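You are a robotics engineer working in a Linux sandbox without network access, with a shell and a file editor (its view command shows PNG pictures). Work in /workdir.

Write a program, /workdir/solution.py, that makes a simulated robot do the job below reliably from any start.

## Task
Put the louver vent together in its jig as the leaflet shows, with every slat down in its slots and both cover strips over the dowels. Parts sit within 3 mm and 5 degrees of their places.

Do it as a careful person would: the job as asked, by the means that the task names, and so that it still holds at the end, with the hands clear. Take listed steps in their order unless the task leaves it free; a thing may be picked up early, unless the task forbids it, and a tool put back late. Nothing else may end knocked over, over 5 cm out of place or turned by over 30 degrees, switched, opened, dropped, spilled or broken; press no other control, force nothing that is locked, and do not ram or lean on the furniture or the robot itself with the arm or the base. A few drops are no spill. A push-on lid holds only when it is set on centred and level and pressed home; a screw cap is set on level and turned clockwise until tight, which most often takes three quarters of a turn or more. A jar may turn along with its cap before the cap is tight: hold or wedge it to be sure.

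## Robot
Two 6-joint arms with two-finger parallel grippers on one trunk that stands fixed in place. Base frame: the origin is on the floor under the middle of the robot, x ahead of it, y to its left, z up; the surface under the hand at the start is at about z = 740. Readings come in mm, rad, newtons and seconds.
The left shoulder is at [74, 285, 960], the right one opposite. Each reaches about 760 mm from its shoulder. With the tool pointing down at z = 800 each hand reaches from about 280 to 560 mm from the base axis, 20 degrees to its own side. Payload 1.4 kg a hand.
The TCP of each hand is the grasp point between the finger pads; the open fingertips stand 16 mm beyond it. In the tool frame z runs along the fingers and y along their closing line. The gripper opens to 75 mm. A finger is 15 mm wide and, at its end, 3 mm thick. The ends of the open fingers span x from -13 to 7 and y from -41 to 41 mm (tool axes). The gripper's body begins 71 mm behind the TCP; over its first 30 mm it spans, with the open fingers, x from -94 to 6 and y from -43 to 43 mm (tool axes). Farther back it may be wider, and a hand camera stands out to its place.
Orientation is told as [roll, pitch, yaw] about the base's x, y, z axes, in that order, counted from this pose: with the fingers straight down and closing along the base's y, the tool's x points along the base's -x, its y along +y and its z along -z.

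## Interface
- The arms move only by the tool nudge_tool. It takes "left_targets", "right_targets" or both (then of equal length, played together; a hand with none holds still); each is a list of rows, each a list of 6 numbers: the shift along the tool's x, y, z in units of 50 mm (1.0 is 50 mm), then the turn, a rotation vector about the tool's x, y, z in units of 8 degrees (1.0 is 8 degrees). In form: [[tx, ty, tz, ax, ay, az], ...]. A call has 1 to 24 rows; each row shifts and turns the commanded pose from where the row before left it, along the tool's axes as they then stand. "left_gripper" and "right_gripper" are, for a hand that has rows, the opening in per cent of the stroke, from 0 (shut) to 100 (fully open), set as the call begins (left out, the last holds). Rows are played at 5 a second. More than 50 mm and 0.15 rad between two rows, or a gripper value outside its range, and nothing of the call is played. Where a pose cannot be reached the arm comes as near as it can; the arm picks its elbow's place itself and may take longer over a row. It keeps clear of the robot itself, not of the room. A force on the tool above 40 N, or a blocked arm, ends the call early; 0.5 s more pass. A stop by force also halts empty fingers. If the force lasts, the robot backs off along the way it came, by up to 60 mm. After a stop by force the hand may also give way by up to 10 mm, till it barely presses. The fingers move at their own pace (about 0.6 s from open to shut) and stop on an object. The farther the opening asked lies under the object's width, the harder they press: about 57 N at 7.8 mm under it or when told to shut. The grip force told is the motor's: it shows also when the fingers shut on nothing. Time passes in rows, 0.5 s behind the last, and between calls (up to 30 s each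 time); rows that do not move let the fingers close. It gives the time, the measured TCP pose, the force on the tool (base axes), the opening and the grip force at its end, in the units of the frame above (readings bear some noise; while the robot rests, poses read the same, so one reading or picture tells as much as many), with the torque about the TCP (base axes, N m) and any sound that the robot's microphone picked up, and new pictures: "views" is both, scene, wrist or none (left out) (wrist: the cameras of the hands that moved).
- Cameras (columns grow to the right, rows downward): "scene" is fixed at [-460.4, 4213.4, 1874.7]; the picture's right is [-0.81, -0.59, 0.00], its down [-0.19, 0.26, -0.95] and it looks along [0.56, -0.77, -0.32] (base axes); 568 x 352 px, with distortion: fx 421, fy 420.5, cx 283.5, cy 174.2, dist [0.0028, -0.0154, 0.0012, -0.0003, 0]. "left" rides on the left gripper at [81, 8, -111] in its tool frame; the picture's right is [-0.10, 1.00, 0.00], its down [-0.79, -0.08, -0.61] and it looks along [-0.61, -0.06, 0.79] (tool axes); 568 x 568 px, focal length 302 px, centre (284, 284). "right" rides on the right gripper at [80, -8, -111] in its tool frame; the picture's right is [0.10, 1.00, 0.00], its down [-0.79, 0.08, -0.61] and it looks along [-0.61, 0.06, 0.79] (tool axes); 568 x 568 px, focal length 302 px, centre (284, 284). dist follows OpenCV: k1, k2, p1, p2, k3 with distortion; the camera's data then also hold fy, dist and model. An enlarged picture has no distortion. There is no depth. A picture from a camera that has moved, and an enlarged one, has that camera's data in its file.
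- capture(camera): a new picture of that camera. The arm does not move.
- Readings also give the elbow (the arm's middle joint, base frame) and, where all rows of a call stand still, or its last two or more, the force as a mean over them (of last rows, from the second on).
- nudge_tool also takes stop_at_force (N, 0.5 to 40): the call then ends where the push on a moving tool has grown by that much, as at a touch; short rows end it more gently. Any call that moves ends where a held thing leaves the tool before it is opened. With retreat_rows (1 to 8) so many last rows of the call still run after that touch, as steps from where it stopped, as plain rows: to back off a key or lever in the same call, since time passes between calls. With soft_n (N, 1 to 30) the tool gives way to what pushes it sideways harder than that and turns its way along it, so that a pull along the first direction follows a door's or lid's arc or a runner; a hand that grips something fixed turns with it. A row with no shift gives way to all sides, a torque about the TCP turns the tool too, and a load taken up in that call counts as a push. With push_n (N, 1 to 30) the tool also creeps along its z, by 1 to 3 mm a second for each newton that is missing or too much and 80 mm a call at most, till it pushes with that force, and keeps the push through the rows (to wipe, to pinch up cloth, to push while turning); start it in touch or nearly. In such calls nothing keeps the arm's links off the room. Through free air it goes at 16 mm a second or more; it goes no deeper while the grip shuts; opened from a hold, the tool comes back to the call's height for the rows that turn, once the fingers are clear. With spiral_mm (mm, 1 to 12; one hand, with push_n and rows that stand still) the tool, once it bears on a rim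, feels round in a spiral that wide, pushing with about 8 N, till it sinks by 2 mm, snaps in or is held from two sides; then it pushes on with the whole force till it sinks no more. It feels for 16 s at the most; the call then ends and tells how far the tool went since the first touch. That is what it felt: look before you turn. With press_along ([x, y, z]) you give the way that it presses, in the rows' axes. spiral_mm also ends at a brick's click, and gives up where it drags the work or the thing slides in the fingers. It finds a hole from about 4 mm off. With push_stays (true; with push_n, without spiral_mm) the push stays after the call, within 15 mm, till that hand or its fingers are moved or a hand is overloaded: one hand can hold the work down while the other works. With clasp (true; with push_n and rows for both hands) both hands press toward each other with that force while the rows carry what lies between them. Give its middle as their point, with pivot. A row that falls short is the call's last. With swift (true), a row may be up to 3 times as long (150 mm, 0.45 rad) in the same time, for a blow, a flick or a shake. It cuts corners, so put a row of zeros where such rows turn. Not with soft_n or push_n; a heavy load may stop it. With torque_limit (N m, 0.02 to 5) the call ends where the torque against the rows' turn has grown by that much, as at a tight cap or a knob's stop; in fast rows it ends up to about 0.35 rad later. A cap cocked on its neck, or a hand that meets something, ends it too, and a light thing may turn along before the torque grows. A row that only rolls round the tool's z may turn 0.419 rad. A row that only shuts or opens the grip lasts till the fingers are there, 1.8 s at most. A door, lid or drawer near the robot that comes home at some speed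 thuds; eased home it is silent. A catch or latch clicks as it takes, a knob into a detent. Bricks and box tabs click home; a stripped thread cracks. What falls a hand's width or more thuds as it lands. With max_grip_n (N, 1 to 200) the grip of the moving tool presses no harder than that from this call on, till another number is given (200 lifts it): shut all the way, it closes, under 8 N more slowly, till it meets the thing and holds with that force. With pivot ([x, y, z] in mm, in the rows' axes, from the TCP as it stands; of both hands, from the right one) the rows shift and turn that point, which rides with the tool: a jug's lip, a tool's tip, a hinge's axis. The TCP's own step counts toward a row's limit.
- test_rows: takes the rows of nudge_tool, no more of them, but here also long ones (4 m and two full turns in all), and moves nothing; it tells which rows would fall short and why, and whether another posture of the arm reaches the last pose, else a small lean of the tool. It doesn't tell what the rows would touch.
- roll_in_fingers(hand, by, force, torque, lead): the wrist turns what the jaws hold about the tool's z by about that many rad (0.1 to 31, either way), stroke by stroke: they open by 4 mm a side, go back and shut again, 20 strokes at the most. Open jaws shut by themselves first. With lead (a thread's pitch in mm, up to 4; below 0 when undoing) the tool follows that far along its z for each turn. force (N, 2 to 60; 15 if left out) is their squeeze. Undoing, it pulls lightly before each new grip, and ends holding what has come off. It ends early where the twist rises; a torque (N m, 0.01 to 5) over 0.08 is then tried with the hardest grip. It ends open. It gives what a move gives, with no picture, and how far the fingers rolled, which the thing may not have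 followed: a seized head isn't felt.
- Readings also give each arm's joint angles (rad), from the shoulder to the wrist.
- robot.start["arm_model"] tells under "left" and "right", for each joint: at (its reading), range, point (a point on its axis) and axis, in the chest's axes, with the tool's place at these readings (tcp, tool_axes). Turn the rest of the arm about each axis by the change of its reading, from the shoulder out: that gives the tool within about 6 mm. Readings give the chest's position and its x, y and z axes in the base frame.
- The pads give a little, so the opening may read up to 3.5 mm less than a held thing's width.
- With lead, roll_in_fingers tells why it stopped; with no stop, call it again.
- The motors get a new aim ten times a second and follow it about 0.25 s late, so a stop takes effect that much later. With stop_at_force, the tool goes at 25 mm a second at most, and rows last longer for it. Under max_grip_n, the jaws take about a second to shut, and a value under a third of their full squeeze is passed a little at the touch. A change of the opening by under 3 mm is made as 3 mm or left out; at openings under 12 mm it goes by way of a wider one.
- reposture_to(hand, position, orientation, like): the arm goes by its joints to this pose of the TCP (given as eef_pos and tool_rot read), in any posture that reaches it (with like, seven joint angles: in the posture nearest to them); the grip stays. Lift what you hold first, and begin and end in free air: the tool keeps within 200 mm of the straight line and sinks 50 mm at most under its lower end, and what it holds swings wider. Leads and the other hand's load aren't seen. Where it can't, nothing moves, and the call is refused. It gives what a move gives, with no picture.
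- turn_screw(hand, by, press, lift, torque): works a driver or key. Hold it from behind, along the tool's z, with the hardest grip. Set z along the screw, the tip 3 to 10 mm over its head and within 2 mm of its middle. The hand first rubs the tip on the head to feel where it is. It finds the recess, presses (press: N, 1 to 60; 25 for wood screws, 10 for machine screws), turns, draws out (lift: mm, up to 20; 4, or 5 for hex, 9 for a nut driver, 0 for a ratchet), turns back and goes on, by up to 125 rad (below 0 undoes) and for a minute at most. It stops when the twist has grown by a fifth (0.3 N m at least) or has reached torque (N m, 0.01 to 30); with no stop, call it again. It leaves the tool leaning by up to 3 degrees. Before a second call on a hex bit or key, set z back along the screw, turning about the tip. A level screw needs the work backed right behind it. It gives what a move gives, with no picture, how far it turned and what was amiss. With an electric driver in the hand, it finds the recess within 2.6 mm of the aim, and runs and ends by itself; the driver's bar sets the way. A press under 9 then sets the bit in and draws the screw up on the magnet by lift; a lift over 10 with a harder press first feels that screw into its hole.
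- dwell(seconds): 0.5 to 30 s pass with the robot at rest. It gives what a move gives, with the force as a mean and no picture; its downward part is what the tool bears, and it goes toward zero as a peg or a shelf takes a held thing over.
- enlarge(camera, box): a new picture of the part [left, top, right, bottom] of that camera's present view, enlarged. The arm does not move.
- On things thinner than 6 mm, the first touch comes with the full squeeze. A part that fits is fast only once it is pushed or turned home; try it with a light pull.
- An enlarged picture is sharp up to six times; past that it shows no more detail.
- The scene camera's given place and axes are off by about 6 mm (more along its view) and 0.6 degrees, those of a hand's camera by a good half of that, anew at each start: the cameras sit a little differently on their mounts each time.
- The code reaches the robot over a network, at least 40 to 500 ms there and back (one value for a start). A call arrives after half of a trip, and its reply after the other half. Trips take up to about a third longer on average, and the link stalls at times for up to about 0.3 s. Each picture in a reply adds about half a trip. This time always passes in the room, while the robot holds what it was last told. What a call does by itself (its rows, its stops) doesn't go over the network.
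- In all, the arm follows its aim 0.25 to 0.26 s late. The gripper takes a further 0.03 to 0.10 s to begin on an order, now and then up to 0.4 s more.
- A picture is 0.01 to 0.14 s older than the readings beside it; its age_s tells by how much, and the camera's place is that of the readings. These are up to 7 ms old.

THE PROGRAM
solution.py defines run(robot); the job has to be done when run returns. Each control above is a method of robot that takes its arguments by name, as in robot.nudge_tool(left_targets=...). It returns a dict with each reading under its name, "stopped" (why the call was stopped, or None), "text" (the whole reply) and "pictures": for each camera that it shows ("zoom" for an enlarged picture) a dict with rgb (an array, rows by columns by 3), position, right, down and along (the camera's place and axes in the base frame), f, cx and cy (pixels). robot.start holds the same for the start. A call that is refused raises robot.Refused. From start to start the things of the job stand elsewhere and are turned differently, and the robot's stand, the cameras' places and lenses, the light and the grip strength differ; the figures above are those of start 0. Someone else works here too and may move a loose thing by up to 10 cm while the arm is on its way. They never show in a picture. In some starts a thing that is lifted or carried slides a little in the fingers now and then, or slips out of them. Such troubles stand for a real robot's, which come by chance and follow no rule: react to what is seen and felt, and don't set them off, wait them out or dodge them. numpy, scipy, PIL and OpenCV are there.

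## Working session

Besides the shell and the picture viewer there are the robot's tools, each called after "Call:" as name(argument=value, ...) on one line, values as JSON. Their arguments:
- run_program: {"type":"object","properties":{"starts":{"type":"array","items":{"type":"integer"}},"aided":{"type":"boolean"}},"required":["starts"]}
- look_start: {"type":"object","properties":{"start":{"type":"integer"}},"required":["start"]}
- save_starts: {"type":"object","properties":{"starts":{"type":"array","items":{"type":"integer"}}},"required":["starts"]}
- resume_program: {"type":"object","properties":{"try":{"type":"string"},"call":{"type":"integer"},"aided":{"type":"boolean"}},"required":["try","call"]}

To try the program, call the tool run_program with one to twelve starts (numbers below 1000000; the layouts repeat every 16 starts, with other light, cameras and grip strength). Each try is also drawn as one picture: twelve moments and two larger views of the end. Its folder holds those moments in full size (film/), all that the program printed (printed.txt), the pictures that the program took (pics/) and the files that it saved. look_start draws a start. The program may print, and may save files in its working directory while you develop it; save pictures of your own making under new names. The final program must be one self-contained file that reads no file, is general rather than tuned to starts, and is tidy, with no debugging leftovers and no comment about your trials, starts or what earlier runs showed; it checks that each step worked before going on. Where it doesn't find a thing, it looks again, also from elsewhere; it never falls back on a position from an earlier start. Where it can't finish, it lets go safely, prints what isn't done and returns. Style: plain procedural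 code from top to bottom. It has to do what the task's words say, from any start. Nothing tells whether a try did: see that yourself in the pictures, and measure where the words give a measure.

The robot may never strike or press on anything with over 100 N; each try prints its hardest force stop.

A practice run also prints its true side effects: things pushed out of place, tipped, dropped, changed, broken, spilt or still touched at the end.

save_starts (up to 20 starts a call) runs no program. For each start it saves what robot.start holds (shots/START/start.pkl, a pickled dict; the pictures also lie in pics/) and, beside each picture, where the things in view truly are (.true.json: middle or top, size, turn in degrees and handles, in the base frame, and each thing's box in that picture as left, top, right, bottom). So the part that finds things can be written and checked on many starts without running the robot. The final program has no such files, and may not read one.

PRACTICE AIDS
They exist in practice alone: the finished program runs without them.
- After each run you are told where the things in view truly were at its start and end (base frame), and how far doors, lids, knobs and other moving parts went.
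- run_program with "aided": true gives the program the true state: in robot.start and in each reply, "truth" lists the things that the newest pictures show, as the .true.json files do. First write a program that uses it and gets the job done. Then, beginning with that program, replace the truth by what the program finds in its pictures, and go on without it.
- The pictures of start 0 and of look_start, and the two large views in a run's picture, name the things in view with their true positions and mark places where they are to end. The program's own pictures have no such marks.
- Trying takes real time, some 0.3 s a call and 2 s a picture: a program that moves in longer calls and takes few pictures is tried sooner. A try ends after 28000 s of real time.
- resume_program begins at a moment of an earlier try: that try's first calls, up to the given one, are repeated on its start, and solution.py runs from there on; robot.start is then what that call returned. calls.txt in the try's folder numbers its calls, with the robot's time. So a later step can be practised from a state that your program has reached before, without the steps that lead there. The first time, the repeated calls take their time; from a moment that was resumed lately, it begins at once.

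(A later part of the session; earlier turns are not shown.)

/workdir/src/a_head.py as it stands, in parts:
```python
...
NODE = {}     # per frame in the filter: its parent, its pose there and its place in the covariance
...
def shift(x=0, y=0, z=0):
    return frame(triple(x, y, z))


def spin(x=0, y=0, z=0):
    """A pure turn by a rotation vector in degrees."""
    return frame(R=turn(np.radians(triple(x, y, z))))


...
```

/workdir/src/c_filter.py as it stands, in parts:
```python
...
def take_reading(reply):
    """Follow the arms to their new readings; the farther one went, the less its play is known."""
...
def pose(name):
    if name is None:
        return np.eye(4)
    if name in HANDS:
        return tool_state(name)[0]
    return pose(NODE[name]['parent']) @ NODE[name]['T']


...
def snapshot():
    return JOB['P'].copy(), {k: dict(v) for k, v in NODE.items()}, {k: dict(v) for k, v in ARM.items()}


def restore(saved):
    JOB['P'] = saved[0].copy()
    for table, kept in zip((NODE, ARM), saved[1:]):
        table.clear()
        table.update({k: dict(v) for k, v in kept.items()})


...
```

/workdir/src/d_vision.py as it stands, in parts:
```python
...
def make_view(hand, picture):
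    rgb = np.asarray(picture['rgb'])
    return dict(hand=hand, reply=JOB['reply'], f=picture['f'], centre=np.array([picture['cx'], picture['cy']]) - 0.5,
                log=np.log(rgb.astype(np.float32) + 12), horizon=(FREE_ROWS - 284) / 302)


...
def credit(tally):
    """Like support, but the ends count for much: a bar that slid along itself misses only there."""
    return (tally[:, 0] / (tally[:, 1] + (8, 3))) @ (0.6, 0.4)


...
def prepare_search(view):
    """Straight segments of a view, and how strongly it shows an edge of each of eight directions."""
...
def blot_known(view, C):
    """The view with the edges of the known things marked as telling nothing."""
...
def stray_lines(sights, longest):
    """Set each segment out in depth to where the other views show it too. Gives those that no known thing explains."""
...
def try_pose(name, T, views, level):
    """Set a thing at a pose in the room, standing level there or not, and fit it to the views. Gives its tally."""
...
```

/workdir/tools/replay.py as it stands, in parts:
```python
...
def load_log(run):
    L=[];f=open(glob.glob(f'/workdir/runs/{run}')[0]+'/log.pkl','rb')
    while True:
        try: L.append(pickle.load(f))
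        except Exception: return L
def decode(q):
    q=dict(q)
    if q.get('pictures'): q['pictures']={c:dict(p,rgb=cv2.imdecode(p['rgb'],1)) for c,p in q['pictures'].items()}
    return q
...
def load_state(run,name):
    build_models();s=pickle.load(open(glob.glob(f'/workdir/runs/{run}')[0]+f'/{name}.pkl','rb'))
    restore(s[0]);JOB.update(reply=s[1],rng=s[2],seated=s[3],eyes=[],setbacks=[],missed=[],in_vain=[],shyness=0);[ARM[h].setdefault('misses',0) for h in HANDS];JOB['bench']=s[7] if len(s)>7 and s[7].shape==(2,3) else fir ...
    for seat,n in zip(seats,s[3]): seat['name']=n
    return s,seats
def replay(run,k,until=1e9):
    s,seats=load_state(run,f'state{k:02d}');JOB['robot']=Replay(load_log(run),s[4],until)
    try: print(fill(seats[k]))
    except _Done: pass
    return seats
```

View /workdir/view/a.jpg

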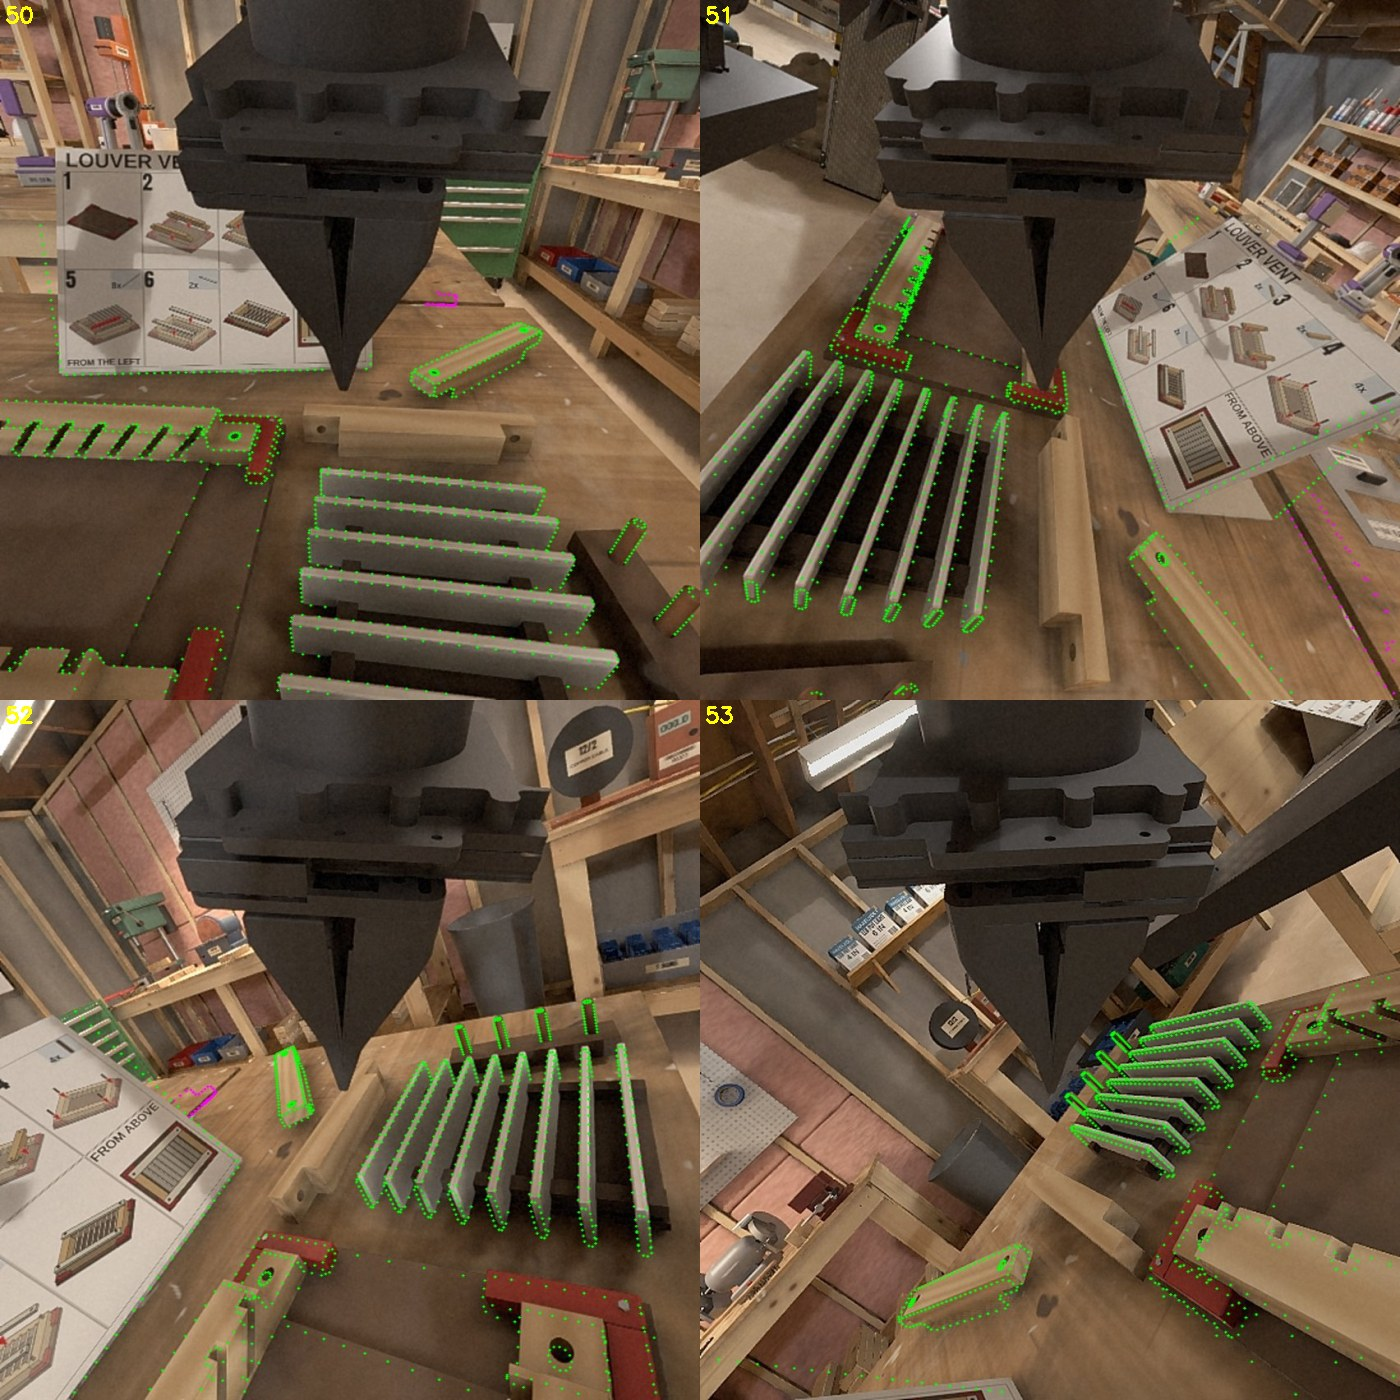

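```bash
cd /workdir; cat > tools/finds.py <<'E'
# exec after dev.py and replay.py:  load_find(run,'findNNNN') -> names, views, least, truth of that kind
_LOGS={}
def load_find(run,f):
    s,_=load_state(run,f);names,vs,least=s[6]
    if run not in _LOGS: _LOGS.clear();_LOGS[run]=load_log(run)
    L=_LOGS[run];saved=snapshot();V=[]
    for h,c,reply in vs:
        take_reading(reply);V.append(make_view(h,decode(L[c][2])['pictures'][h]))
    restore(saved)
    key=NODE[names[0]]['kind'].split()[-1]
    tr=[t for c in {v[1] for v in vs} for t in L[c][2].get('truth') or [] if t['name'].endswith(key)]
    tr={tuple(np.round(np.array(t.get('centre',t.get('top')))/4)):t for t in tr}
    return names,V,least,list(tr.values())
E
cat > /tmp/f1.py <<'E'
exec(open('tools/dev.py').read()); exec(open('tools/replay.py').read());exec(open('tools/finds.py').read())
for f in ('find0219','find0224','find0229'):
    names,V,least,tr=load_find('023_start314',f);name=names[0];print(f,least,[(t['centre'],t.get('yaw'),t.get('tilt')) for t in tr])
    sights=[]
    for v in V: take_reading(v['reply']);prepare_search(v);sights.append((v,pose(v['hand']+' camera')))
    saved=snapshot()
    for m in (level_guesses,fallen_guesses):
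        for sc,T in m(name,sights):
            t=try_pose(name,T,V,m is level_guesses);print('  ',m.__name__,round(sc,2),T[:3,3].round(),T[:3,0],T[:3,2],'->',pose(name)[:3,3].round(),round(credit(t),2),t.round().ravel());restore(saved)
    for roll in (90,-90):
        T=shift(634,-212,759)@spin(z=-91)@spin(x=roll);t=try_pose(name,T,V,False);print('   true',roll,pose(name)[:3,3].round(),round(credit(t),2),t.round().ravel());restore(saved)
    bl=[(blot_known(v,C),C) for v,C in sights];print(stray_lines(bl,250).round().reshape(-1,6)[:12])
E
python3 /tmp/f1.py; sed -n 100,116p src/b_models.py; sed -n 40,120p src/d_vision.py
```

```text
find0219 0.62 [([634.0, -212.0, 759.0], -91.0, 90), ([788.0, -321.0, 759.0], -51.0, 0)]
   level_guesses 0.34 [ 982. -276.  759.] [-0.01  1.    0.  ] [0. 0. 1.] -> [ 982. -274.  759.] 0.41 [39. 94. 13. 27.]
   level_guesses 0.32 [ 964. -318.  759.] [-0.02  1.    0.  ] [0. 0. 1.] -> [ 964. -318.  759.] 0.34 [ 40. 102.  10.  28.]
   level_guesses 0.31 [ 831. -571.  759.] [1.   0.08 0.  ] [0. 0. 1.] -> [ 831. -571.  759.] 0.3 [28. 68.  1.  5.]
   level_guesses 0.31 [ 919. -565.  759.] [1.   0.01 0.  ] [0. 0. 1.] -> [ 919. -565.  759.] 0.32 [ 46. 100.   3.  16.]
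   level_guesses 0.31 [ 637. -202.  759.] [0.02 1.   0.  ] [0. 0. 1.] -> [ 637. -202.  759.] 0.45 [ 97. 161.  17.  64.]
   fallen_guesses 0.87 [ 996. -233.  792.] [ 0.58 -0.75 -0.33] [-0.5  -0.01 -0.86] -> [ 995. -233.  791.] 0.31 [44. 86.  1.  6.]
   fallen_guesses 0.81 [ 990. -264.  785.] [ 0.08  1.   -0.06] [-0.52 -0.01 -0.85] -> [ 990. -269.  785.] 0.46 [66. 90.  1.  6.]
   fallen_guesses 0.81 [ 990. -264.  785.] [-0.08 -1.    0.06] [-0.52 -0.01 -0.85] -> [ 990. -269.  785.] 0.46 [66. 90.  1.  6.]
   fallen_guesses 0.79 [ 996. -233.  792.] [-0.58  0.75  0.33] [ 0.64  0.67 -0.38] -> [ 996. -235.  791.] 0.28 [28. 60.  1.  8.]
   fallen_guesses 0.78 [ 979. -231.  797.] [-0.6   0.69  0.39] [ 0.6   0.72 -0.35] -> [ 977. -230.  797.] 0.45 [56. 76.  1.  8.]
   true 90 [ 635. -215.  760.] 0.36 [ 77. 168.  10.  39.]
   true -90 [ 634. -208.  762.] 0.48 [ 80. 116.   7.  25.]
[[ 438. -165.  765.  435. -224.  765.]
 [1018. -321.  747.  997. -279.  759.]
 [ 649. -303.  786.  657.  -93.  777.]
 [ 651. -193.  783.  655.  -84.  780.]
 [ 651. -238.  783.  651. -193.  783.]
 [ 961. -387.  771. 1036. -261.  738.]
 [1058.  219.  783. 1146.  331.  750.]
 [1122.  315.  765.  982.  127.  816.]
 [ 892.  401.  792.  832.  303.  819.]
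 [ 988. -280.  765.  968. -248.  777.]
 [1041.  364.  783. 1118.  489.  753.]
 [ 960.  139.  843. 1002.  212.  837.]]
find0224 0.55 [([634.0, -212.0, 759.0], -91.0, 90), ([788.0, -321.0, 759.0], -51.0, 0)]
   level_guesses 0.38 [ 962. -251.  759.] [0.01 1.   0.  ] [0. 0. 1.] -> [ 961. -251.  759.] 0.39 [ 71. 154.   8.  22.]
   level_guesses 0.38 [ 964. -271.  759.] [-0.04  1.    0.  ] [0. 0. 1.] -> [ 964. -272.  759.] 0.42 [ 73. 158.  14.  33.]
   level_guesses 0.37 [ 949. -245.  759.] [-0.03  1.    0.  ] [0. 0. 1.] -> [ 952. -246.  759.] 0.37 [ 71. 155.   7.  22.]
   level_guesses 0.36 [ 982. -274.  759.] [-0.01  1.    0.  ] [0. 0. 1.] -> [ 980. -273.  759.] 0.41 [ 70. 156.  13.  31.]
   level_guesses 0.36 [ 407. -503.  759.] [-0.04  1.    0.  ] [0. 0. 1.] -> [ 407. -503.  759.] 0.27 [48. 97.  0.  0.]
   fallen_guesses 1.02 [1018. -259.  770.] [ 0.07  1.   -0.04] [-0.52  0.   -0.86] -> [1017. -261.  770.] 0.53 [111. 144.   3.   9.]
   fallen_guesses 1.02 [1018. -259.  770.] [-0.07 -1.    0.04] [-0.52  0.   -0.86] -> [1017. -261.  769.] 0.51 [111. 144.   2.   9.]
   fallen_guesses 0.98 [1018. -259.  770.] [ 0.07  1.   -0.04] [ 0.85 -0.07 -0.52] -> [1017. -261.  769.] 0.45 [61. 98.  4. 12.]
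   fallen_guesses 0.94 [1016. -235.  773.] [-0.35  0.93  0.14] [ 0.79  0.37 -0.49] -> [1016. -234.  773.] 0.36 [51. 82.  1.  8.]
   fallen_guesses 0.93 [ 978. -227.  791.] [0.01 1.   0.01] [ 0.85 -0.   -0.53] -> [ 978. -226.  790.] 0.42 [59. 93.  2.  8.]
   true 90 [ 635. -215.  760.] 0.34 [112. 254.  15.  65.]
   true -90 [ 634. -207.  761.] 0.58 [118. 166.  20.  45.]
[[ 982. -234.  768.  977. -338.  771.]
 [ 439. -140.  765.  434. -254.  765.]
 [ 992. -384.  756. 1035. -263.  738.]
 [ 964. -293.  777. 1054. -422.  741.]
 [ 437. -164.  765.  435. -224.  765.]
 [1008.  -98.  762. 1052. -222.  738.]
 [1018. -321.  747. 1002. -278.  756.]
 [1059. -488.  738.  907. -361.  840.]
 [ 988. -280.  765.  993. -242.  762.]
 [ 651. -216.  783.  654. -146.  780.]
 [ 653. -302.  780.  653.  -99.  783.]
 [ 655. -194.  780.  655.  -83.  780.]]
find0229 0.5 [([634.0, -212.0, 759.0], -91.0, 90), ([788.0, -321.0, 759.0], -51.0, 0)]
   level_guesses 0.37 [ 963. -249.  759.] [-0.  1.  0.] [0. 0. 1.] -> [ 964. -248.  759.] 0.4 [ 75. 154.   8.  22.]
   level_guesses 0.37 [ 982. -274.  759.] [-0.01  1.    0.  ] [0. 0. 1.] -> [ 980. -274.  759.] 0.41 [ 70. 156.  13.  31.]
   level_guesses 0.37 [ 965. -269.  759.] [-0.04  1.    0.  ] [0. 0. 1.] -> [ 965. -271.  759.] 0.41 [ 74. 160.  13.  32.]
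   level_guesses 0.36 [ 407. -502.  759.] [-0.06  1.    0.  ] [0. 0. 1.] -> [ 407. -501.  759.] 0.28 [ 74. 152.   0.   0.]
   level_guesses 0.36 [ 411. -573.  759.] [-0.04  1.    0.  ] [0. 0. 1.] -> [ 411. -572.  759.] 0.29 [ 72. 142.   0.   0.]
   fallen_guesses 1.0 [1014. -215.  771.] [ 0.23 -0.97 -0.11] [-0.51 -0.02 -0.86] -> [1015. -217.  771.] 0.43 [ 84. 118.   1.   6.]
   fallen_guesses 0.99 [1014. -215.  771.] [-0.23  0.97  0.11] [-0.51 -0.02 -0.86] -> [1015. -217.  771.] 0.43 [ 84. 118.   1.   6.]
   fallen_guesses 0.99 [1014. -215.  771.] [-0.23  0.97  0.11] [ 0.83  0.26 -0.5 ] -> [1014. -217.  771.] 0.35 [46. 79.  1.  8.]
   fallen_guesses 0.97 [1011. -197.  773.] [-0.16  0.98  0.08] [-0.51 -0.01 -0.86] -> [1011. -196.  773.] 0.52 [ 78. 108.   3.   8.]
   fallen_guesses 0.97 [1011. -197.  773.] [ 0.16 -0.98 -0.08] [-0.51 -0.01 -0.86] -> [1011. -197.  773.] 0.52 [ 78. 108.   3.   8.]
   true 90 [ 634. -215.  759.] 0.33 [143. 325.  13.  71.]
   true -90 [ 636. -203.  759.] 0.69 [217. 273.  37.  62.]
[[ 982. -234.  768.  977. -338.  771.]
 [ 999. -389.  753. 1028. -259.  741.]
 [ 957. -292.  780. 1054. -422.  741.]
 [1008.  -97.  762. 1052. -222.  738.]
 [ 651. -216.  783.  654. -146.  780.]
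 [ 652. -193.  783.  655.  -83.  780.]
 [1013. -322.  750. 1002. -278.  756.]
 [ 313. -146.  744.  310.  -23.  744.]
 [ 651. -302.  783.  653.  -99.  783.]
 [ 998. -279.  759.  983. -244.  768.]
 [ 380. -145.  831.  380. -189.  810.]
 [1021. -453.  768.  975. -419.  795.]]
        section = [(x, 19) for x in (a, b)] + [(x - lean * (abs(x) < 130), SLOT_FLOOR) for x in (a, b)]
        solids.append(hull([(x, y, z) for x, z in section for y in (back, face)]))
    return edges, solids


def rail_shape():
    edges = [rim(120, 19, 19, [24, 6])]
    for s in (-1, 1):
        edges += [ring(HOLE[0] * s, 19, 5), line((-81.7, 19 * s, -19), (81.7, 19 * s, -19), 10, 0.5),
                  loop([(81.7 * s, -19, 0), (120 * s, -19, 0), (120 * s, 19, 0), (81.7 * s, 19, 0)], [4, 4, 4, 0])]
        for y in (-19, 19):
            edges += [line((81.7 * s, y, 0), (81.7 * s, y, -19), 3), line((120 * s, y, 19), (120 * s, y, 0), 3)]
    return edges, [block((-120, 120), (-19, 19), (0, 19)), block((-81.7, 81.7), (-19, 19), (-19, 19))]


def dowel_shape():
    """Its outline as seen from +z; the model is turned about x to face each camera."""
    bodies += hand_bodies(pose(OTHER[hand]), ARM[OTHER[hand]]['width'])
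    return bodies + hand_bodies(pose(hand), ARM[hand]['width'], True) * own


def hidden(eye, points, bodies):
    """True where the line of sight from the eye to a point passes through a body."""
    hit = np.zeros(len(points), bool)
    rays = unit(points - eye)
    for T, kind, margin in bodies:
        model, to = MODEL[kind], T[:3, 3] - eye
        near = ~hit & (to @ to - np.maximum(rays @ to, 0) ** 2 < 1.1 * model['half'] @ model['half'])
        if near.any():
            normals = model['solids'][..., :3]
            outside = normals @ (-to @ T[:3, :3]) + model['solids'][..., 3] - margin
            rate = np.einsum('nk,spk->nsp', (points[near] - eye) @ T[:3, :3], normals)
            t = -outside / np.where(np.abs(rate) < 1e-9, 1e-9, rate)
            first, last = np.where(rate <= -1e-9, t, 0).max(2), np.where(rate > -1e-9, t, 1).min(2)
            hit[near] = (np.maximum(first, 0) < np.minimum(last, 1)).any(1)
    return hit


def model_edges(kind, T, eye):
    """Edge samples of a thing in its own frame; those of a dowel depend on where it is seen from."""
    if kind != 'dowel':
        return MODEL[kind]['edges']
    x, y, z = put(inv(T), [eye])[0]
    edges = [MODEL[kind]['edges']]
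    for end in (-1, 1):
        facing, steep = x * end > 29, abs(x - 29 * end) > np.hypot(y, z)
        arcs = [(27, 5, np.arange(-50, 51, 25) + 180 * facing)] * bool(steep)
        arcs += [(29, 3.2, np.arange(0, 360, 45) if facing else np.arange(-50, 51, 25))] * bool(facing or not steep)
        for reach, radius, degrees in arcs:
            t = np.radians(degrees)
            edges.append(np.c_[triple(end * reach, radius * np.sin(t), radius * np.cos(t)),
                               triple(0, np.cos(t), -np.sin(t)), 1 + 0 * t])
    edges = np.vstack(edges)
    R = turn([np.arctan2(-y, z), 0, 0])
    return np.c_[edges[:, :3] @ R.T, edges[:, 3:6] @ R.T, edges[:, 6]]


def visible_edges(view, C, kind, T, bodies):
    """The samples that the camera at C sees, their pixels and normals, and how a twist moves them."""
    edges = model_edges(kind, T, C[:3, 3])
    seen = inv(C) @ T
    edges = edges[in_picture(view, put(seen, edges[:, :3]))]
    edges = edges[~hidden(C[:3, 3], put(T, edges[:, :3]), bodies)]
    points = put(seen, edges[:, :3])
    tangents = project(view, points + edges[:, 3:6] @ seen[:3, :3].T) - project(view, points)
    long = np.linalg.norm(tangents, axis=1) > 0.15 * view['f'] / points[:, 2]
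    edges, points, tangents = edges[long], points[long], unit(tangents[long])
    normals = np.c_[-tangents[:, 1], tangents[:, 0]]
    pull = np.c_[normals, -(normals * points[:, :2]).sum(1) / points[:, 2]] * view['f'] / points[:, 2:]
    pull = pull @ seen[:3, :3]
    return edges, project(view, points), normals, np.c_[pull, np.cross(edges[:, :3], pull)]


def sample(image, pixels):
    flat = pixels.reshape(len(pixels), -1, 2).astype(np.float32)
    values = cv2.remap(image, flat[..., 0], flat[..., 1], cv2.INTER_LINEAR, borderMode=cv2.BORDER_REPLICATE)
    return values.reshape(pixels.shape[:-1] + image.shape[2:])


def edge_peaks(view, pixels, normals, reach, blur, to_red):
    """Offsets and strengths of the clearest steps along each normal; where to_red is 1 or -1, of steps to red."""
    steps = np.arange(-reach - 3, reach + 3.1, 0.5)
    along = pixels[:, None] + steps[:, None] * normals[:, None]
    sideways = 1.5 * np.c_[normals[:, 1], -normals[:, 0]][:, None]
    profile = sum(sample(view['log'], along + s * sideways) for s in (-1, 0, 1)) / 3
    slope = gaussian_filter1d(profile, 2 * blur, axis=1, order=1)[:, 6:-6] * 2 * blur / 0.9
    redder = 2 * (slope[..., 0] - slope[..., 1]) * to_red[:, None]
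    slope = np.where(to_red[:, None], redder, np.sqrt((slope ** 2).mean(2)))
    inner = slope[:, 1:-1]
    tops = np.where((inner > slope[:, :-2]) & (inner >= slope[:, 2:]) & (inner > 0.012), inner, 0)
    j = np.argsort(-tops, axis=1)[:, :3 + reach // 6]
    a, b, c, height = (np.take_along_axis(v, j, 1) for v in (slope[:, :-2], inner, slope[:, 2:], tops))
    offsets = (j + 1 + np.clip(0.5 * (a - c) / np.minimum(a - 2 * b + c, -1e-9), -0.5, 0.5)) / 2 - reach
    return offsets, height ** 2 / (height ** 2 + 0.04 ** 2)


def best_draw(offsets, strengths, weights, A, reach, fine):
    """The draw z of the prior whose shifts A z meet the most edges, by annealed sampling."""
```

```bash
cd /workdir; wc -l src/*.py; sed -n 290,620p src/d_vision.py
```

```text
   213 src/a_head.py
   168 src/b_models.py
   145 src/c_filter.py
   616 src/d_vision.py
   301 src/e_motion.py
   148 src/f_views.py
   252 src/g_grasps.py
   478 src/h_job.py
  2321 total
        draws = best[rng.integers(60, size=1200)] + rng.multivariate_normal(np.zeros(6), 0.7 * np.cov(best.T), 1200)
    met = hits[off_stops(hits) < 14]
    if (np.bincount((met[:, :2] > 0) @ [1, 2], minlength=4) > 4).sum() >= 3:
        seen, H = inv(eye) @ twist(root @ best[0]), np.diag(spread(5, 1.5) ** -2.0)
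        for last in (False, False, True):
            P = JOB['P'].copy()
            absorb(relation('jig', camera), H, H @ untwist(inv(pose('jig')) @ pose(camera) @ seen), FIT_FLOOR)
            JOB['P'] = JOB['P'] if last else P
        if support(measure(view, 'jig')) > 0.5:
            return True
    restore(saved)
    return False


def prepare_search(view):
    """Straight segments of a view, and how strongly it shows an edge of each of eight directions."""
    if 'segments' in view:
        return
    smooth = cv2.GaussianBlur(view['log'], (0, 0), 0.8)
    gx, gy = (cv2.Sobel(smooth, cv2.CV_32F, a, 1 - a) / 8 for a in (1, 0))
    xx, xy, yy = (cv2.GaussianBlur((a * b).mean(2), (0, 0), 0.8) for a, b in ((gx, gx), (gx, gy), (gy, gy)))
    maps = []
    for t in np.arange(8) * np.pi / 4:
        power = np.maximum(1.5 * ((xx - yy) * np.cos(t) + 2 * xy * np.sin(t)) - (xx + yy) / 2, 0)
        maps.append(cv2.GaussianBlur(power / (power + 0.045 ** 2), (0, 0), 1.0))
    free = np.ones(xx.shape, np.uint8)
    free[int(view['centre'][1] + view['horizon'] * view['f']):] = 0
    camera = inv(NODE[view['hand'] + ' camera']['T'])
    for side in (-1, 1):
        points = finger_points(side) + (0, side * view['reply'][view['hand'] + '_width'] / 2, 0)
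        cv2.fillConvexPoly(free, cv2.convexHull(project(view, put(camera, points)).astype(np.int32)), 0)
    free = cv2.erode(free, np.ones((9, 9), np.uint8), borderValue=0)
    view['maps'] = np.where(free, np.array(maps), -1).astype(np.float16)
    warm = smooth[..., 0] - smooth[..., 1]
    around = cv2.medianBlur(np.clip(100 * warm + 100, 0, 255).astype(np.uint8), 41) / 100 - 1
    warmth = np.clip((warm - np.maximum(around, np.percentile(warm[free > 0], 60))) / 0.13, 0, 1)
    warmth[cv2.dilate((smooth @ np.float32([1, -2, 1]) > 0.45).astype(np.uint8), np.ones((5, 5))) > 0] = 0
    view['warmth'] = np.where(free, warmth, -1).astype(np.float16)
    grey = cv2.normalize(smooth.mean(2), None, 0, 255, cv2.NORM_MINMAX).astype(np.uint8)
    found = cv2.createLineSegmentDetector(cv2.LSD_REFINE_STD, 0.8, 0.6, 1.2).detect(grey)[0]
    ends = np.zeros((0, 2, 2)) if found is None else found.reshape(-1, 2, 2).astype(float)
    middle = np.clip(ends.mean(1), 0, len(free) - 1).astype(int)
    long = np.linalg.norm(ends[:, 0] - ends[:, 1], axis=1) > 20
    view['segments'] = ends[long & (free[middle[:, 1], middle[:, 0]] > 0)]


def top_outline(name):
    """About a hundred samples of the upper edges of a thing, or of the slats in it."""
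    rows, members = [], [(np.eye(4), NODE[name]['kind'])]
    if name == 'comb':
        members = [(NODE[n]['T'], 'slat') for n in family(name)[1:]]
    for T, kind in members:
        edges = MODEL[kind]['edges']
        edges = np.c_[put(T, edges[:, :3]), edges[:, 3:6] @ T[:3, :3].T, edges[:, 6]]
        upper = (edges[:, 2] > T[2, 3] - 0.1) & (np.abs(edges[:, 5]) < 0.1)
        rows.append(edges[upper | (kind == 'leaflet')])
    edges = np.vstack(rows)
    lengthwise = np.abs(edges[:, 3]) > 0.99
    level = edges[lengthwise, 2].max()
    guides = np.unique(np.round(edges[lengthwise & (edges[:, 2] > level - 0.1), 1], 1))
    guides = guides if len(members) > 1 else guides[[0, -1]]
    edges[:, 6] = np.where(lengthwise, 0.6 / lengthwise.sum(), 0.4 / max((~lengthwise).sum(), 1))
    edges = edges[JOB['rng'].permutation(len(edges))[:100]]
    return edges, guides, level


def look_up(maps, layer, pixels):
    pixels = np.clip(np.rint(pixels), 0, maps.shape[1] - 1).astype(int)
    return maps[layer, pixels[..., 1], pixels[..., 0]].astype(np.float32)


def outline_score(view, C, edges, T, half=None):
    """Evidence of a view for an outline at each pose, and the share of it that the view shows.

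    With half, the outline is that of a box of this size, whose far side is not looked for."""
    seen = inv(C) @ T
    pixels = project(view, put(seen, edges[:, :3]))
    tangents = project(view, put(seen, edges[:, :3] + edges[:, 3:6])) - pixels
    way = np.rint(np.arctan2(tangents[..., 0], -tangents[..., 1]) * 8 / np.pi).astype(int) % 8
    value = look_up(view['maps'], way, pixels)
    if half is not None:
        faces = np.sign(edges[:, :3]) * (np.abs(edges[:, :3]) > half - 0.1)
        value[(faces * inv(seen)[:, None, :3, 3] <= half).all(-1)] = -1
    weights = edges[:, 6] / edges[:, 6].sum()
    return np.maximum(value, 0) @ weights, (value >= 0) @ weights


def edge_evidence(sights, edges, T, half=None):
    """How well views, each given with its camera's pose, bear out an outline at each pose."""
    value, share = np.sum([outline_score(view, C, edges, T, half) for view, C in sights], 0)
    return (value + 0.06) / (share + 0.6)


def colour_evidence(sights, points):
    """Dowels are redder than the wood round them. How much the views show that at each point."""
    value = np.array([look_up(view['warmth'][None], 0, project(view, put(inv(C), points))) for view, C in sights])
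    return np.maximum(value, 0).sum(0) / ((value >= 0).sum(0) + 0.6)


def dowel_evidence(sights, spots, T):
    """The same for dowels at each pose; spots holds some points on the axis of each."""
    value = colour_evidence(sights, put(T, spots.reshape(-1, 3))).reshape(len(T), *spots.shape[:2])
    return (value.mean(2) + value.min(2)).mean(1) / 2


def distinct(places, score, count, mm, degrees):
    """Which are the best places (rows of x, y and an angle), no two of them alike."""
    kept, order = [], np.argsort(-score)[:3000]
    while len(order) and len(kept) < count:
        kept.append(order[0])
        d = places[order] - places[order[0]]
        order = order[(np.hypot(d[:, 0], d[:, 1]) > mm) | (np.abs((d[:, 2] + 180) % 360 - 180) > degrees)]
    return kept


def level_pose(places, height):
    return shift(places[:, 0], places[:, 1], height) @ spin(z=places[:, 2])


def places_by_edges(name, sights, height):
    """Lay the outline along the straight segments of each view. Gives the places and their judge."""
    edges, guides, level = top_outline(name)
    half, found = np.abs(edges[:, 0]).max(), [np.zeros((0, 3))]
    turns = (0, 180) if 'stile' in name or name == 'comb' else (0,)
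    for view, C in sights:
        places = []
        for a, b in on_level(view, C, view['segments'], height + level)[..., :2] @ [1, 1j]:
            spare = half + 8 - abs(b - a) / 2
            if 0 < spare < 0.8 * half + 8 and abs(a + b) < 2200:
                slide, guide, flip = grid(np.arange(-spare, spare, 4), guides, turns)
                yaw = np.angle(b - a) + np.radians(flip)
                middle = (a + b) / 2 + (slide - 1j * guide) * np.exp(1j * yaw)
                places.append(np.c_[middle.real, middle.imag, np.degrees(yaw)])
        if places:
            places = vacant(name, np.vstack(places), height)
            value, share = outline_score(view, C, edges[:50], level_pose(places, height))
            found.append(places[distinct(places, (value + 0.06) / (share + 0.4), 25, 8, 3)])
    return np.vstack(found), lambda T: edge_evidence(sights, edges, T)


def places_of_block(name, sights, height):
    """Put the first of the block's dowels on each red spot of the views. Gives the places and their judge."""
    spots = np.array([put(NODE[n]['T'], triple([10, -4, 23], 0, 0)) for n in family(name)[1:]])
    cells = triple(*grid(np.arange(120, 900, 3), np.arange(-750, 750, 3), height + spots[0, 0, 2]))
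    cells = cells[distinct(cells, colour_evidence(sights, cells), 150, 4, 1)]
    k, yaw = grid(np.arange(len(cells)), np.arange(0, 360, 3))
    middle = cells[k] @ [1, 1j, 0] - (spots[0, 0] @ [1, 1j, 0]) * np.exp(1j * np.radians(yaw))
    places, edges = vacant(name, np.c_[middle.real, middle.imag, yaw], height), top_outline(name)[0][:40]
    return places, lambda T: dowel_evidence(sights, spots, T) + edge_evidence(sights, edges, T) / 2


def level_guesses(name, sights):
    """The poses, with their scores, at which a thing that stands on the table fits all the views best."""
    half = MODEL[NODE[name]['kind']]['half']
    height = TABLE + half[2]
    places, judge = (places_of_block if name == 'block' else places_by_edges)(name, sights, height)
    if not len(places):
        return []
    for count, stride in ((40, 3.0), (20, 2.0), (10, 1.0)):
        places = np.repeat(places[distinct(places, judge(level_pose(places, height)), count, 10, 4)], 20, 0)
        steps = JOB['rng'].standard_normal(places.shape) * stride * (1, 1, 30 / half[0])
        places = places + steps * (np.arange(len(places)) % 20 > 0)[:, None]
    if 'stile' not in name and len(family(name)) == 1:
        places[:, 2] %= 180
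    T = level_pose(places, height)
    score = judge(T)
    return [(score[k], T[k]) for k in distinct(places, score, 5, 14, 5) if score[k] > 0.75 * score.max()]


def vacant(name, places, height):
    """Those places at which a thing would be clear of the other things."""
    half = MODEL[NODE[name]['kind']]['half']
    foot = triple(*grid(np.linspace(-0.9, 0.9, 5), (-0.7, 0, 0.7), -1)) * half + 3 * UP
    nearest = put(level_pose(places, height), foot)[..., 0].min(1)
    places = places[(nearest > max(pose('jig')[0, 3] - 260, 110)) & (np.abs(places[:, 1]) < 900)]
    for T, kind in obstacles(family(name)):
        size = MODEL[kind]['half']
        near = np.hypot(*(places[:, :2] - T[:2, 3]).T) < np.linalg.norm(half) + np.linalg.norm(size)
        points = put(inv(T) @ level_pose(places[near], height), foot)
        near[near] = (np.abs(points) < size - 1).all(-1).any(-1)
        places = places[~near]
    return places


def blot_known(view, C):
    """The view with the edges of the known things marked as telling nothing."""
    mask, bodies = np.zeros(view['warmth'].shape, np.uint8), bodies_in_room(view['hand'])
    for name in things():
        edges = visible_edges(view, C, NODE[name]['kind'], pose(name), bodies)[0]
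        ends = put(inv(C) @ pose(name), edges[:, None, :3] + edges[:, None, 3:6] * [[-7], [7]])
        cv2.polylines(mask, list(np.rint(project(view, ends)).astype(np.int32)), False, 1, 3)
    return dict(view, maps=np.where(mask, np.float16(-1), view['maps']))


def frames_along(middles, ways):
    """Frames at these points with x along these ways."""
    x = unit(ways)
    y = unit(np.cross(UP + 1e-6, x))
    return frame(middles, np.stack([x, y, np.cross(x, y)], -1))


def stray_lines(sights, longest):
    """Set each segment out in depth to where the other views show it too. Gives those that no known thing explains."""
    heights = TABLE + np.array(grid(*[np.arange(-2, 105, 3.0)] * 2)).T[..., None]
    samples = np.c_[triple(np.linspace(0.05, 0.95, 8), 0, 0), np.tile((0.1, 0, 0, 1), (8, 1))]
    lines, scores = [np.zeros((2, 3))], [0]
    for view, C in sights:
        for segment in view['segments']:
            a, b = on_level(view, C, segment, heights).transpose(1, 0, 2)
            T, length = frame(a, (b - a)[..., None] * (1, 0, 0)), np.linalg.norm(b - a, axis=1)
            own = edge_evidence([(view, C)], samples, T[:1])[0]
            likely = (length < longest) & (over_bench((a + b) / 2) > -150)
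            if own > 0.2 and likely.any():
                value = edge_evidence([sight for sight in sights if sight[0] is not view], samples, T) * likely
                k = value.argmax()
                lines.append([a[k], b[k]])
                scores.append(own * value[k] ** 2 * min(length[k], 120) ** 0.5)
    lines = np.array(lines)
    middles = lines.mean(1, keepdims=True)
    free = point_clearance(middles, obstacles())
    free[point_clearance(middles + 30 * UP, [body for body in obstacles() if body[1] == 'leaflet']) < 30] = 0
    return lines[[k for k in np.argsort(scores)[::-1] if 2.5 < free[k] < 70][:30]]


def bars_on_lines(kind, sights):
    """Lay an edge of a bar along each stray line, rolled and slid in all ways. Gives the best poses and their judge."""
    half, found = MODEL[kind]['half'], [np.zeros((0, 4, 4))]
    box = np.vstack(bar(half, 8, 2)[0])
    box[:, 6] = np.where(box[:, 3], 0.6, 0.4) / np.where(box[:, 3], 32, len(box) - 32)
    for a, b in stray_lines(sights, 2 * half[0] + 10):
        spare = half[0] + 6 - np.linalg.norm(b - a) / 2
        sides = (1,) if half[1] == half[2] else (1, -1)
        roll, side, slide = grid(np.arange(0, 360, 12), sides, np.arange(-spare, spare, 5))
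        T = frames_along((a + b) / 2, b - a) @ spin(x=roll) @ shift(slide, side * half[1], half[2])
        T = T[put(T, corners(half))[..., 2].min(1) > TABLE - 12]
        places = np.c_[T[:, :2, 3], np.degrees(np.arcsin(np.abs(T[:, 2, 1])))]
        found.append(T[distinct(places, edge_evidence(sights, box, T, half), 4, 15, 20)])
    return np.vstack(found), lambda T: edge_evidence(sights, box, T, half)


def dowels_on_spots(sights):
    """Lay a dowel through each red spot over the bench, in all ways. Gives the best poses and their judge."""
    rng, spots = JOB['rng'], triple([[-24, -12, 0, 12, 24]], 0, 0)
    cells = triple(*grid(np.arange(120, 850, 4), np.arange(-700, 700, 4), TABLE + np.arange(5, 75, 5)))
    score = np.concatenate([colour_evidence(sights, part) for part in np.array_split(cells, 20)])
    best = np.argsort(-score)[:3000]
    best = best[point_clearance(cells[best, None], obstacles(['comb'])) > 2.5]
    found = [np.zeros((0, 4, 4))]
    for cell in cells[best[distinct(cells[best] * (1, 1, 0), score[best], 60, 9, 1)]]:
        T = frames_along(cell, rng.normal(0, (1, 1, 0.4), (600, 3))) @ shift(rng.uniform(-24, 24, 600))
        found.append(T[np.argsort(-dowel_evidence(sights, spots, T))[:2]])
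    return np.vstack(found), lambda T: dowel_evidence(sights, spots, T)


def fallen_guesses(name, sights):
    """The poses, with their scores, at which a part that may lie anyhow fits all the views best."""
    rng, kind, sights = JOB['rng'], NODE[name]['kind'], [(blot_known(view, C), C) for view, C in sights]
    edges, half = MODEL[kind]['edges'], MODEL[kind]['half']
    T, judge = dowels_on_spots(sights) if kind == 'dowel' else bars_on_lines(kind, sights)
    if not len(T):
        return []
    core = edges[::len(edges) // 40 + 1, :3] * np.maximum(1 - 4 / half, 0)
    shaped = 'stile' in kind or kind == 'rail'    # these look different on each of their sides
    for count, mm in ((120, 3), (80, 3), (50, 2), (30, 2), (20, 1.5), (20, 1), (20, 1), (20, 0.6)):
        steps = rng.standard_normal((len(T[:count]), 30, 6)) * mm * np.r_[2, 1, 1, 1 / half[1:].max(), 1 / half[[0, 0]]]
        tried = T[:count, None] @ twist(steps * (rng.random(steps.shape) < 0.4) * (np.arange(30) > 0)[:, None])
        score = judge(tried.reshape(-1, 4, 4)).reshape(-1, 30)
        if not shaped:
            score -= out_of_place(tried, core)
        T, score = tried[np.arange(len(tried)), score.argmax(1)], score.max(1)
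        T, score = T[np.argsort(-score)], -np.sort(-score)
    if shaped:
        turns = np.vstack([spin(x=np.arange(0, 360, 90)) @ spin(z=flip) for flip in (0, 180)])
        T = (T[:, None] @ turns).reshape(-1, 4, 4)
        score = edge_evidence(sights, edges, T, half) + np.repeat(score, len(turns)) - out_of_place(T, core)
    places = np.c_[T[:, :2, 3], (90 * T[:, 2, 2] + 45 * T[:, 2, 1]) * shaped]
    return [(score[k], T[k]) for k in distinct(places, score, 5, 8, 25)]


def out_of_place(T, core):
    """The cost of poses at which the points of a part's core stick in something or rest on nothing."""
    points = put(T, core)
    inside, afloat = -point_clearance(points, obstacles(['comb', 'block'])), point_clearance(points, obstacles()) - 9
    return 0.05 * np.maximum(inside, 0) + 0.01 * np.maximum(afloat, 0)


def try_pose(name, T, views, level):
    """Set a thing at a pose in the room, standing level there or not, and fit it to the views. Gives its tally."""
    degrees = 150 / MODEL[NODE[name]['kind']]['half'][0]
    doubt = spread((2.5, 2.5, 0.25), (0.12, 0.12, degrees)) if level else spread((4, 2, 2), (5, degrees, degrees))
    set_node(name, 'jig', inv(pose('jig')) @ T, doubt)
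    members = [n for n in family(name) if n not in ('comb', 'block')]
    return sum(sum(measure_all(view, members).values()) for view in views)


def find(names, views, least, methods=(level_guesses,)):
    """Look all over these views for things, and keep the best find. True if there is one."""
    sights = []
    for view in views:
        take_reading(view['reply'])
        prepare_search(view)
        sights.append((view, pose(view['hand'] + ' camera')))
    saved, best = snapshot(), (least, None)
    for name, method in itertools.product(names, methods):
        for _, T in method(name, sights):
            score = credit(try_pose(name, T, views, method is level_guesses))
            middle, others = pose(name)[:3, 3], obstacles([*family(name), 'comb', 'block'])
            score -= 0.1 * min(sum(np.linalg.norm(middle - place) < 25 for place in JOB['in_vain']), 2)
            at_hand = name == 'leaflet' or min(np.hypot(*(middle - ARM[hand]['base'])[:2]) for hand in HANDS) < 780
            if score > best[0] and at_hand and point_clearance(middle[None], others) > -1:
                best = score, snapshot()
            restore(saved)
    if best[1]:
        restore(best[1])
    return bool(best[1])


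def list_things():
    """Name all the things of the job; the slats and dowels begin in their holders."""
    for name in ('leaflet', 'comb', 'block', 'near stile', 'far stile', 'rail 1', 'rail 2', 'strip 1', 'strip 2'):
        set_node(name, 'jig', np.eye(4), np.zeros(6), name.rstrip(' 12'))
        NODE[name]['known'] = False
    for k in range(8):
        set_node(f'slat {k + 1}', 'comb', shift(0, 28 * k - 98, 16), spread((1, 0.4, 0.2), (1.5, 0.1, 0.3)), 'slat')
    for k in range(4):
        set_node(f'dowel {k + 1}', 'block', shift(45 * k - 67.5, 0, 23) @ spin(y=-90),
                 spread((0.2, 0.6, 0.6), (0, 1.5, 1.5)), 'dowel')
```

```bash
cd /workdir; cat /tmp/f1.py; cat tools/finds.py; ls runs | tail -30; cat tools/build.sh; cat tools/drops.py
```

```text
exec(open('tools/dev.py').read()); exec(open('tools/replay.py').read());exec(open('tools/finds.py').read())
for f in ('find0219','find0224','find0229'):
    names,V,least,tr=load_find('023_start314',f);name=names[0];print(f,least,[(t['centre'],t.get('yaw'),t.get('tilt')) for t in tr])
    sights=[]
    for v in V: take_reading(v['reply']);prepare_search(v);sights.append((v,pose(v['hand']+' camera')))
    saved=snapshot()
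    for m in (level_guesses,fallen_guesses):
        for sc,T in m(name,sights):
            t=try_pose(name,T,V,m is level_guesses);print('  ',m.__name__,round(sc,2),T[:3,3].round(),T[:3,0],T[:3,2],'->',pose(name)[:3,3].round(),round(credit(t),2),t.round().ravel());restore(saved)
    for roll in (90,-90):
        T=shift(634,-212,759)@spin(z=-91)@spin(x=roll);t=try_pose(name,T,V,False);print('   true',roll,pose(name)[:3,3].round(),round(credit(t),2),t.round().ravel());restore(saved)
    bl=[(blot_known(v,C),C) for v,C in sights];print(stray_lines(bl,250).round().reshape(-1,6)[:12])
# exec after dev.py and replay.py:  load_find(run,'findNNNN') -> names, views, least, truth of that kind
_LOGS={}
def load_find(run,f):
    s,_=load_state(run,f);names,vs,least=s[6]
    if run not in _LOGS: _LOGS.clear();_LOGS[run]=load_log(run)
    L=_LOGS[run];saved=snapshot();V=[]
    for h,c,reply in vs:
        take_reading(reply);V.append(make_view(h,decode(L[c][2])['pictures'][h]))
    restore(saved)
    key=NODE[names[0]]['kind'].split()[-1]
    tr=[t for c in {v[1] for v in vs} for t in L[c][2].get('truth') or [] if t['name'].endswith(key)]
    tr={tuple(np.round(np.array(t.get('centre',t.get('top')))/4)):t for t in tr}
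    return names,V,least,list(tr.values())
021_start107
021_start108
021_start109
021_start111
021_start97
021_start99
022_start208
022_start210
022_start211
022_start212
022_start214
022_start215
022_start217
022_start218
022_start219
022_start220
022_start221
022_start223
023_start304
023_start305
023_start306
023_start307
023_start308
023_start309
023_start311
023_start312
023_start314
023_start317
023_start318
023_start319
#!/bin/bash
# build.sh [stop_after|None|clean] [RUN STATE] [extra.py]
cd /workdir; cat src/*.py > solution.py
if [ "$1" != clean ]; then echo "STOP_AFTER=${1:-None}" >> solution.py
 if [ -n "$2" ]; then echo "RESUME='/workdir/runs/$2/$3.pkl'" >> solution.py; python3 -c "import pickle;print('call',pickle.load(open('runs/$2/$3.pkl','rb'))[4])" 2>/dev/null; fi
 cat tools/trace.py >> solution.py; [ -n "$4" ] && cat $4 >> solution.py; fi
python3 -m py_compile solution.py && wc -l solution.py
# development only: lets a carried part fall now and then, to practise the recovery
_play,_DR=play,dict(rng=None,done={})
def play(hand,commands,width=None,**o):
    import inspect
    _DR['rng']=_DR['rng'] or np.random.default_rng(int(abs(JOB['reply']['left_eef_pos'][0])*1000)+TR['calls']);R=_DR['rng']
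    name=ARM[hand]['holds'];st=[f.function for f in inspect.stack(0)[1:6]]
    if name and not _DR['done'].get(name) and len(commands)>5 and ('go' in st or 'take' in st or 'settle' in st) and 'drive_again' not in st:
        if R.random()<DROP[NODE[name]['kind'].split()[-1]]*(1 if 'go' in st else 0.3):
            _DR['done'][name]=1;n=int(R.integers(3,len(commands)));_play(hand,commands[:n],width,**o)
            note('  DROP',name,st[:4],pose(name)[:3,3]);_play(hand,[ARM[hand]['command']]*5,ARM[hand]['width']+14);_play(hand,[ARM[hand]['command']]*6,0);return False
    return _play(hand,commands,width,**o)
DROP=dict(stile=.25,rail=.2,dowel=.15,slat=.18,strip=.4)
```

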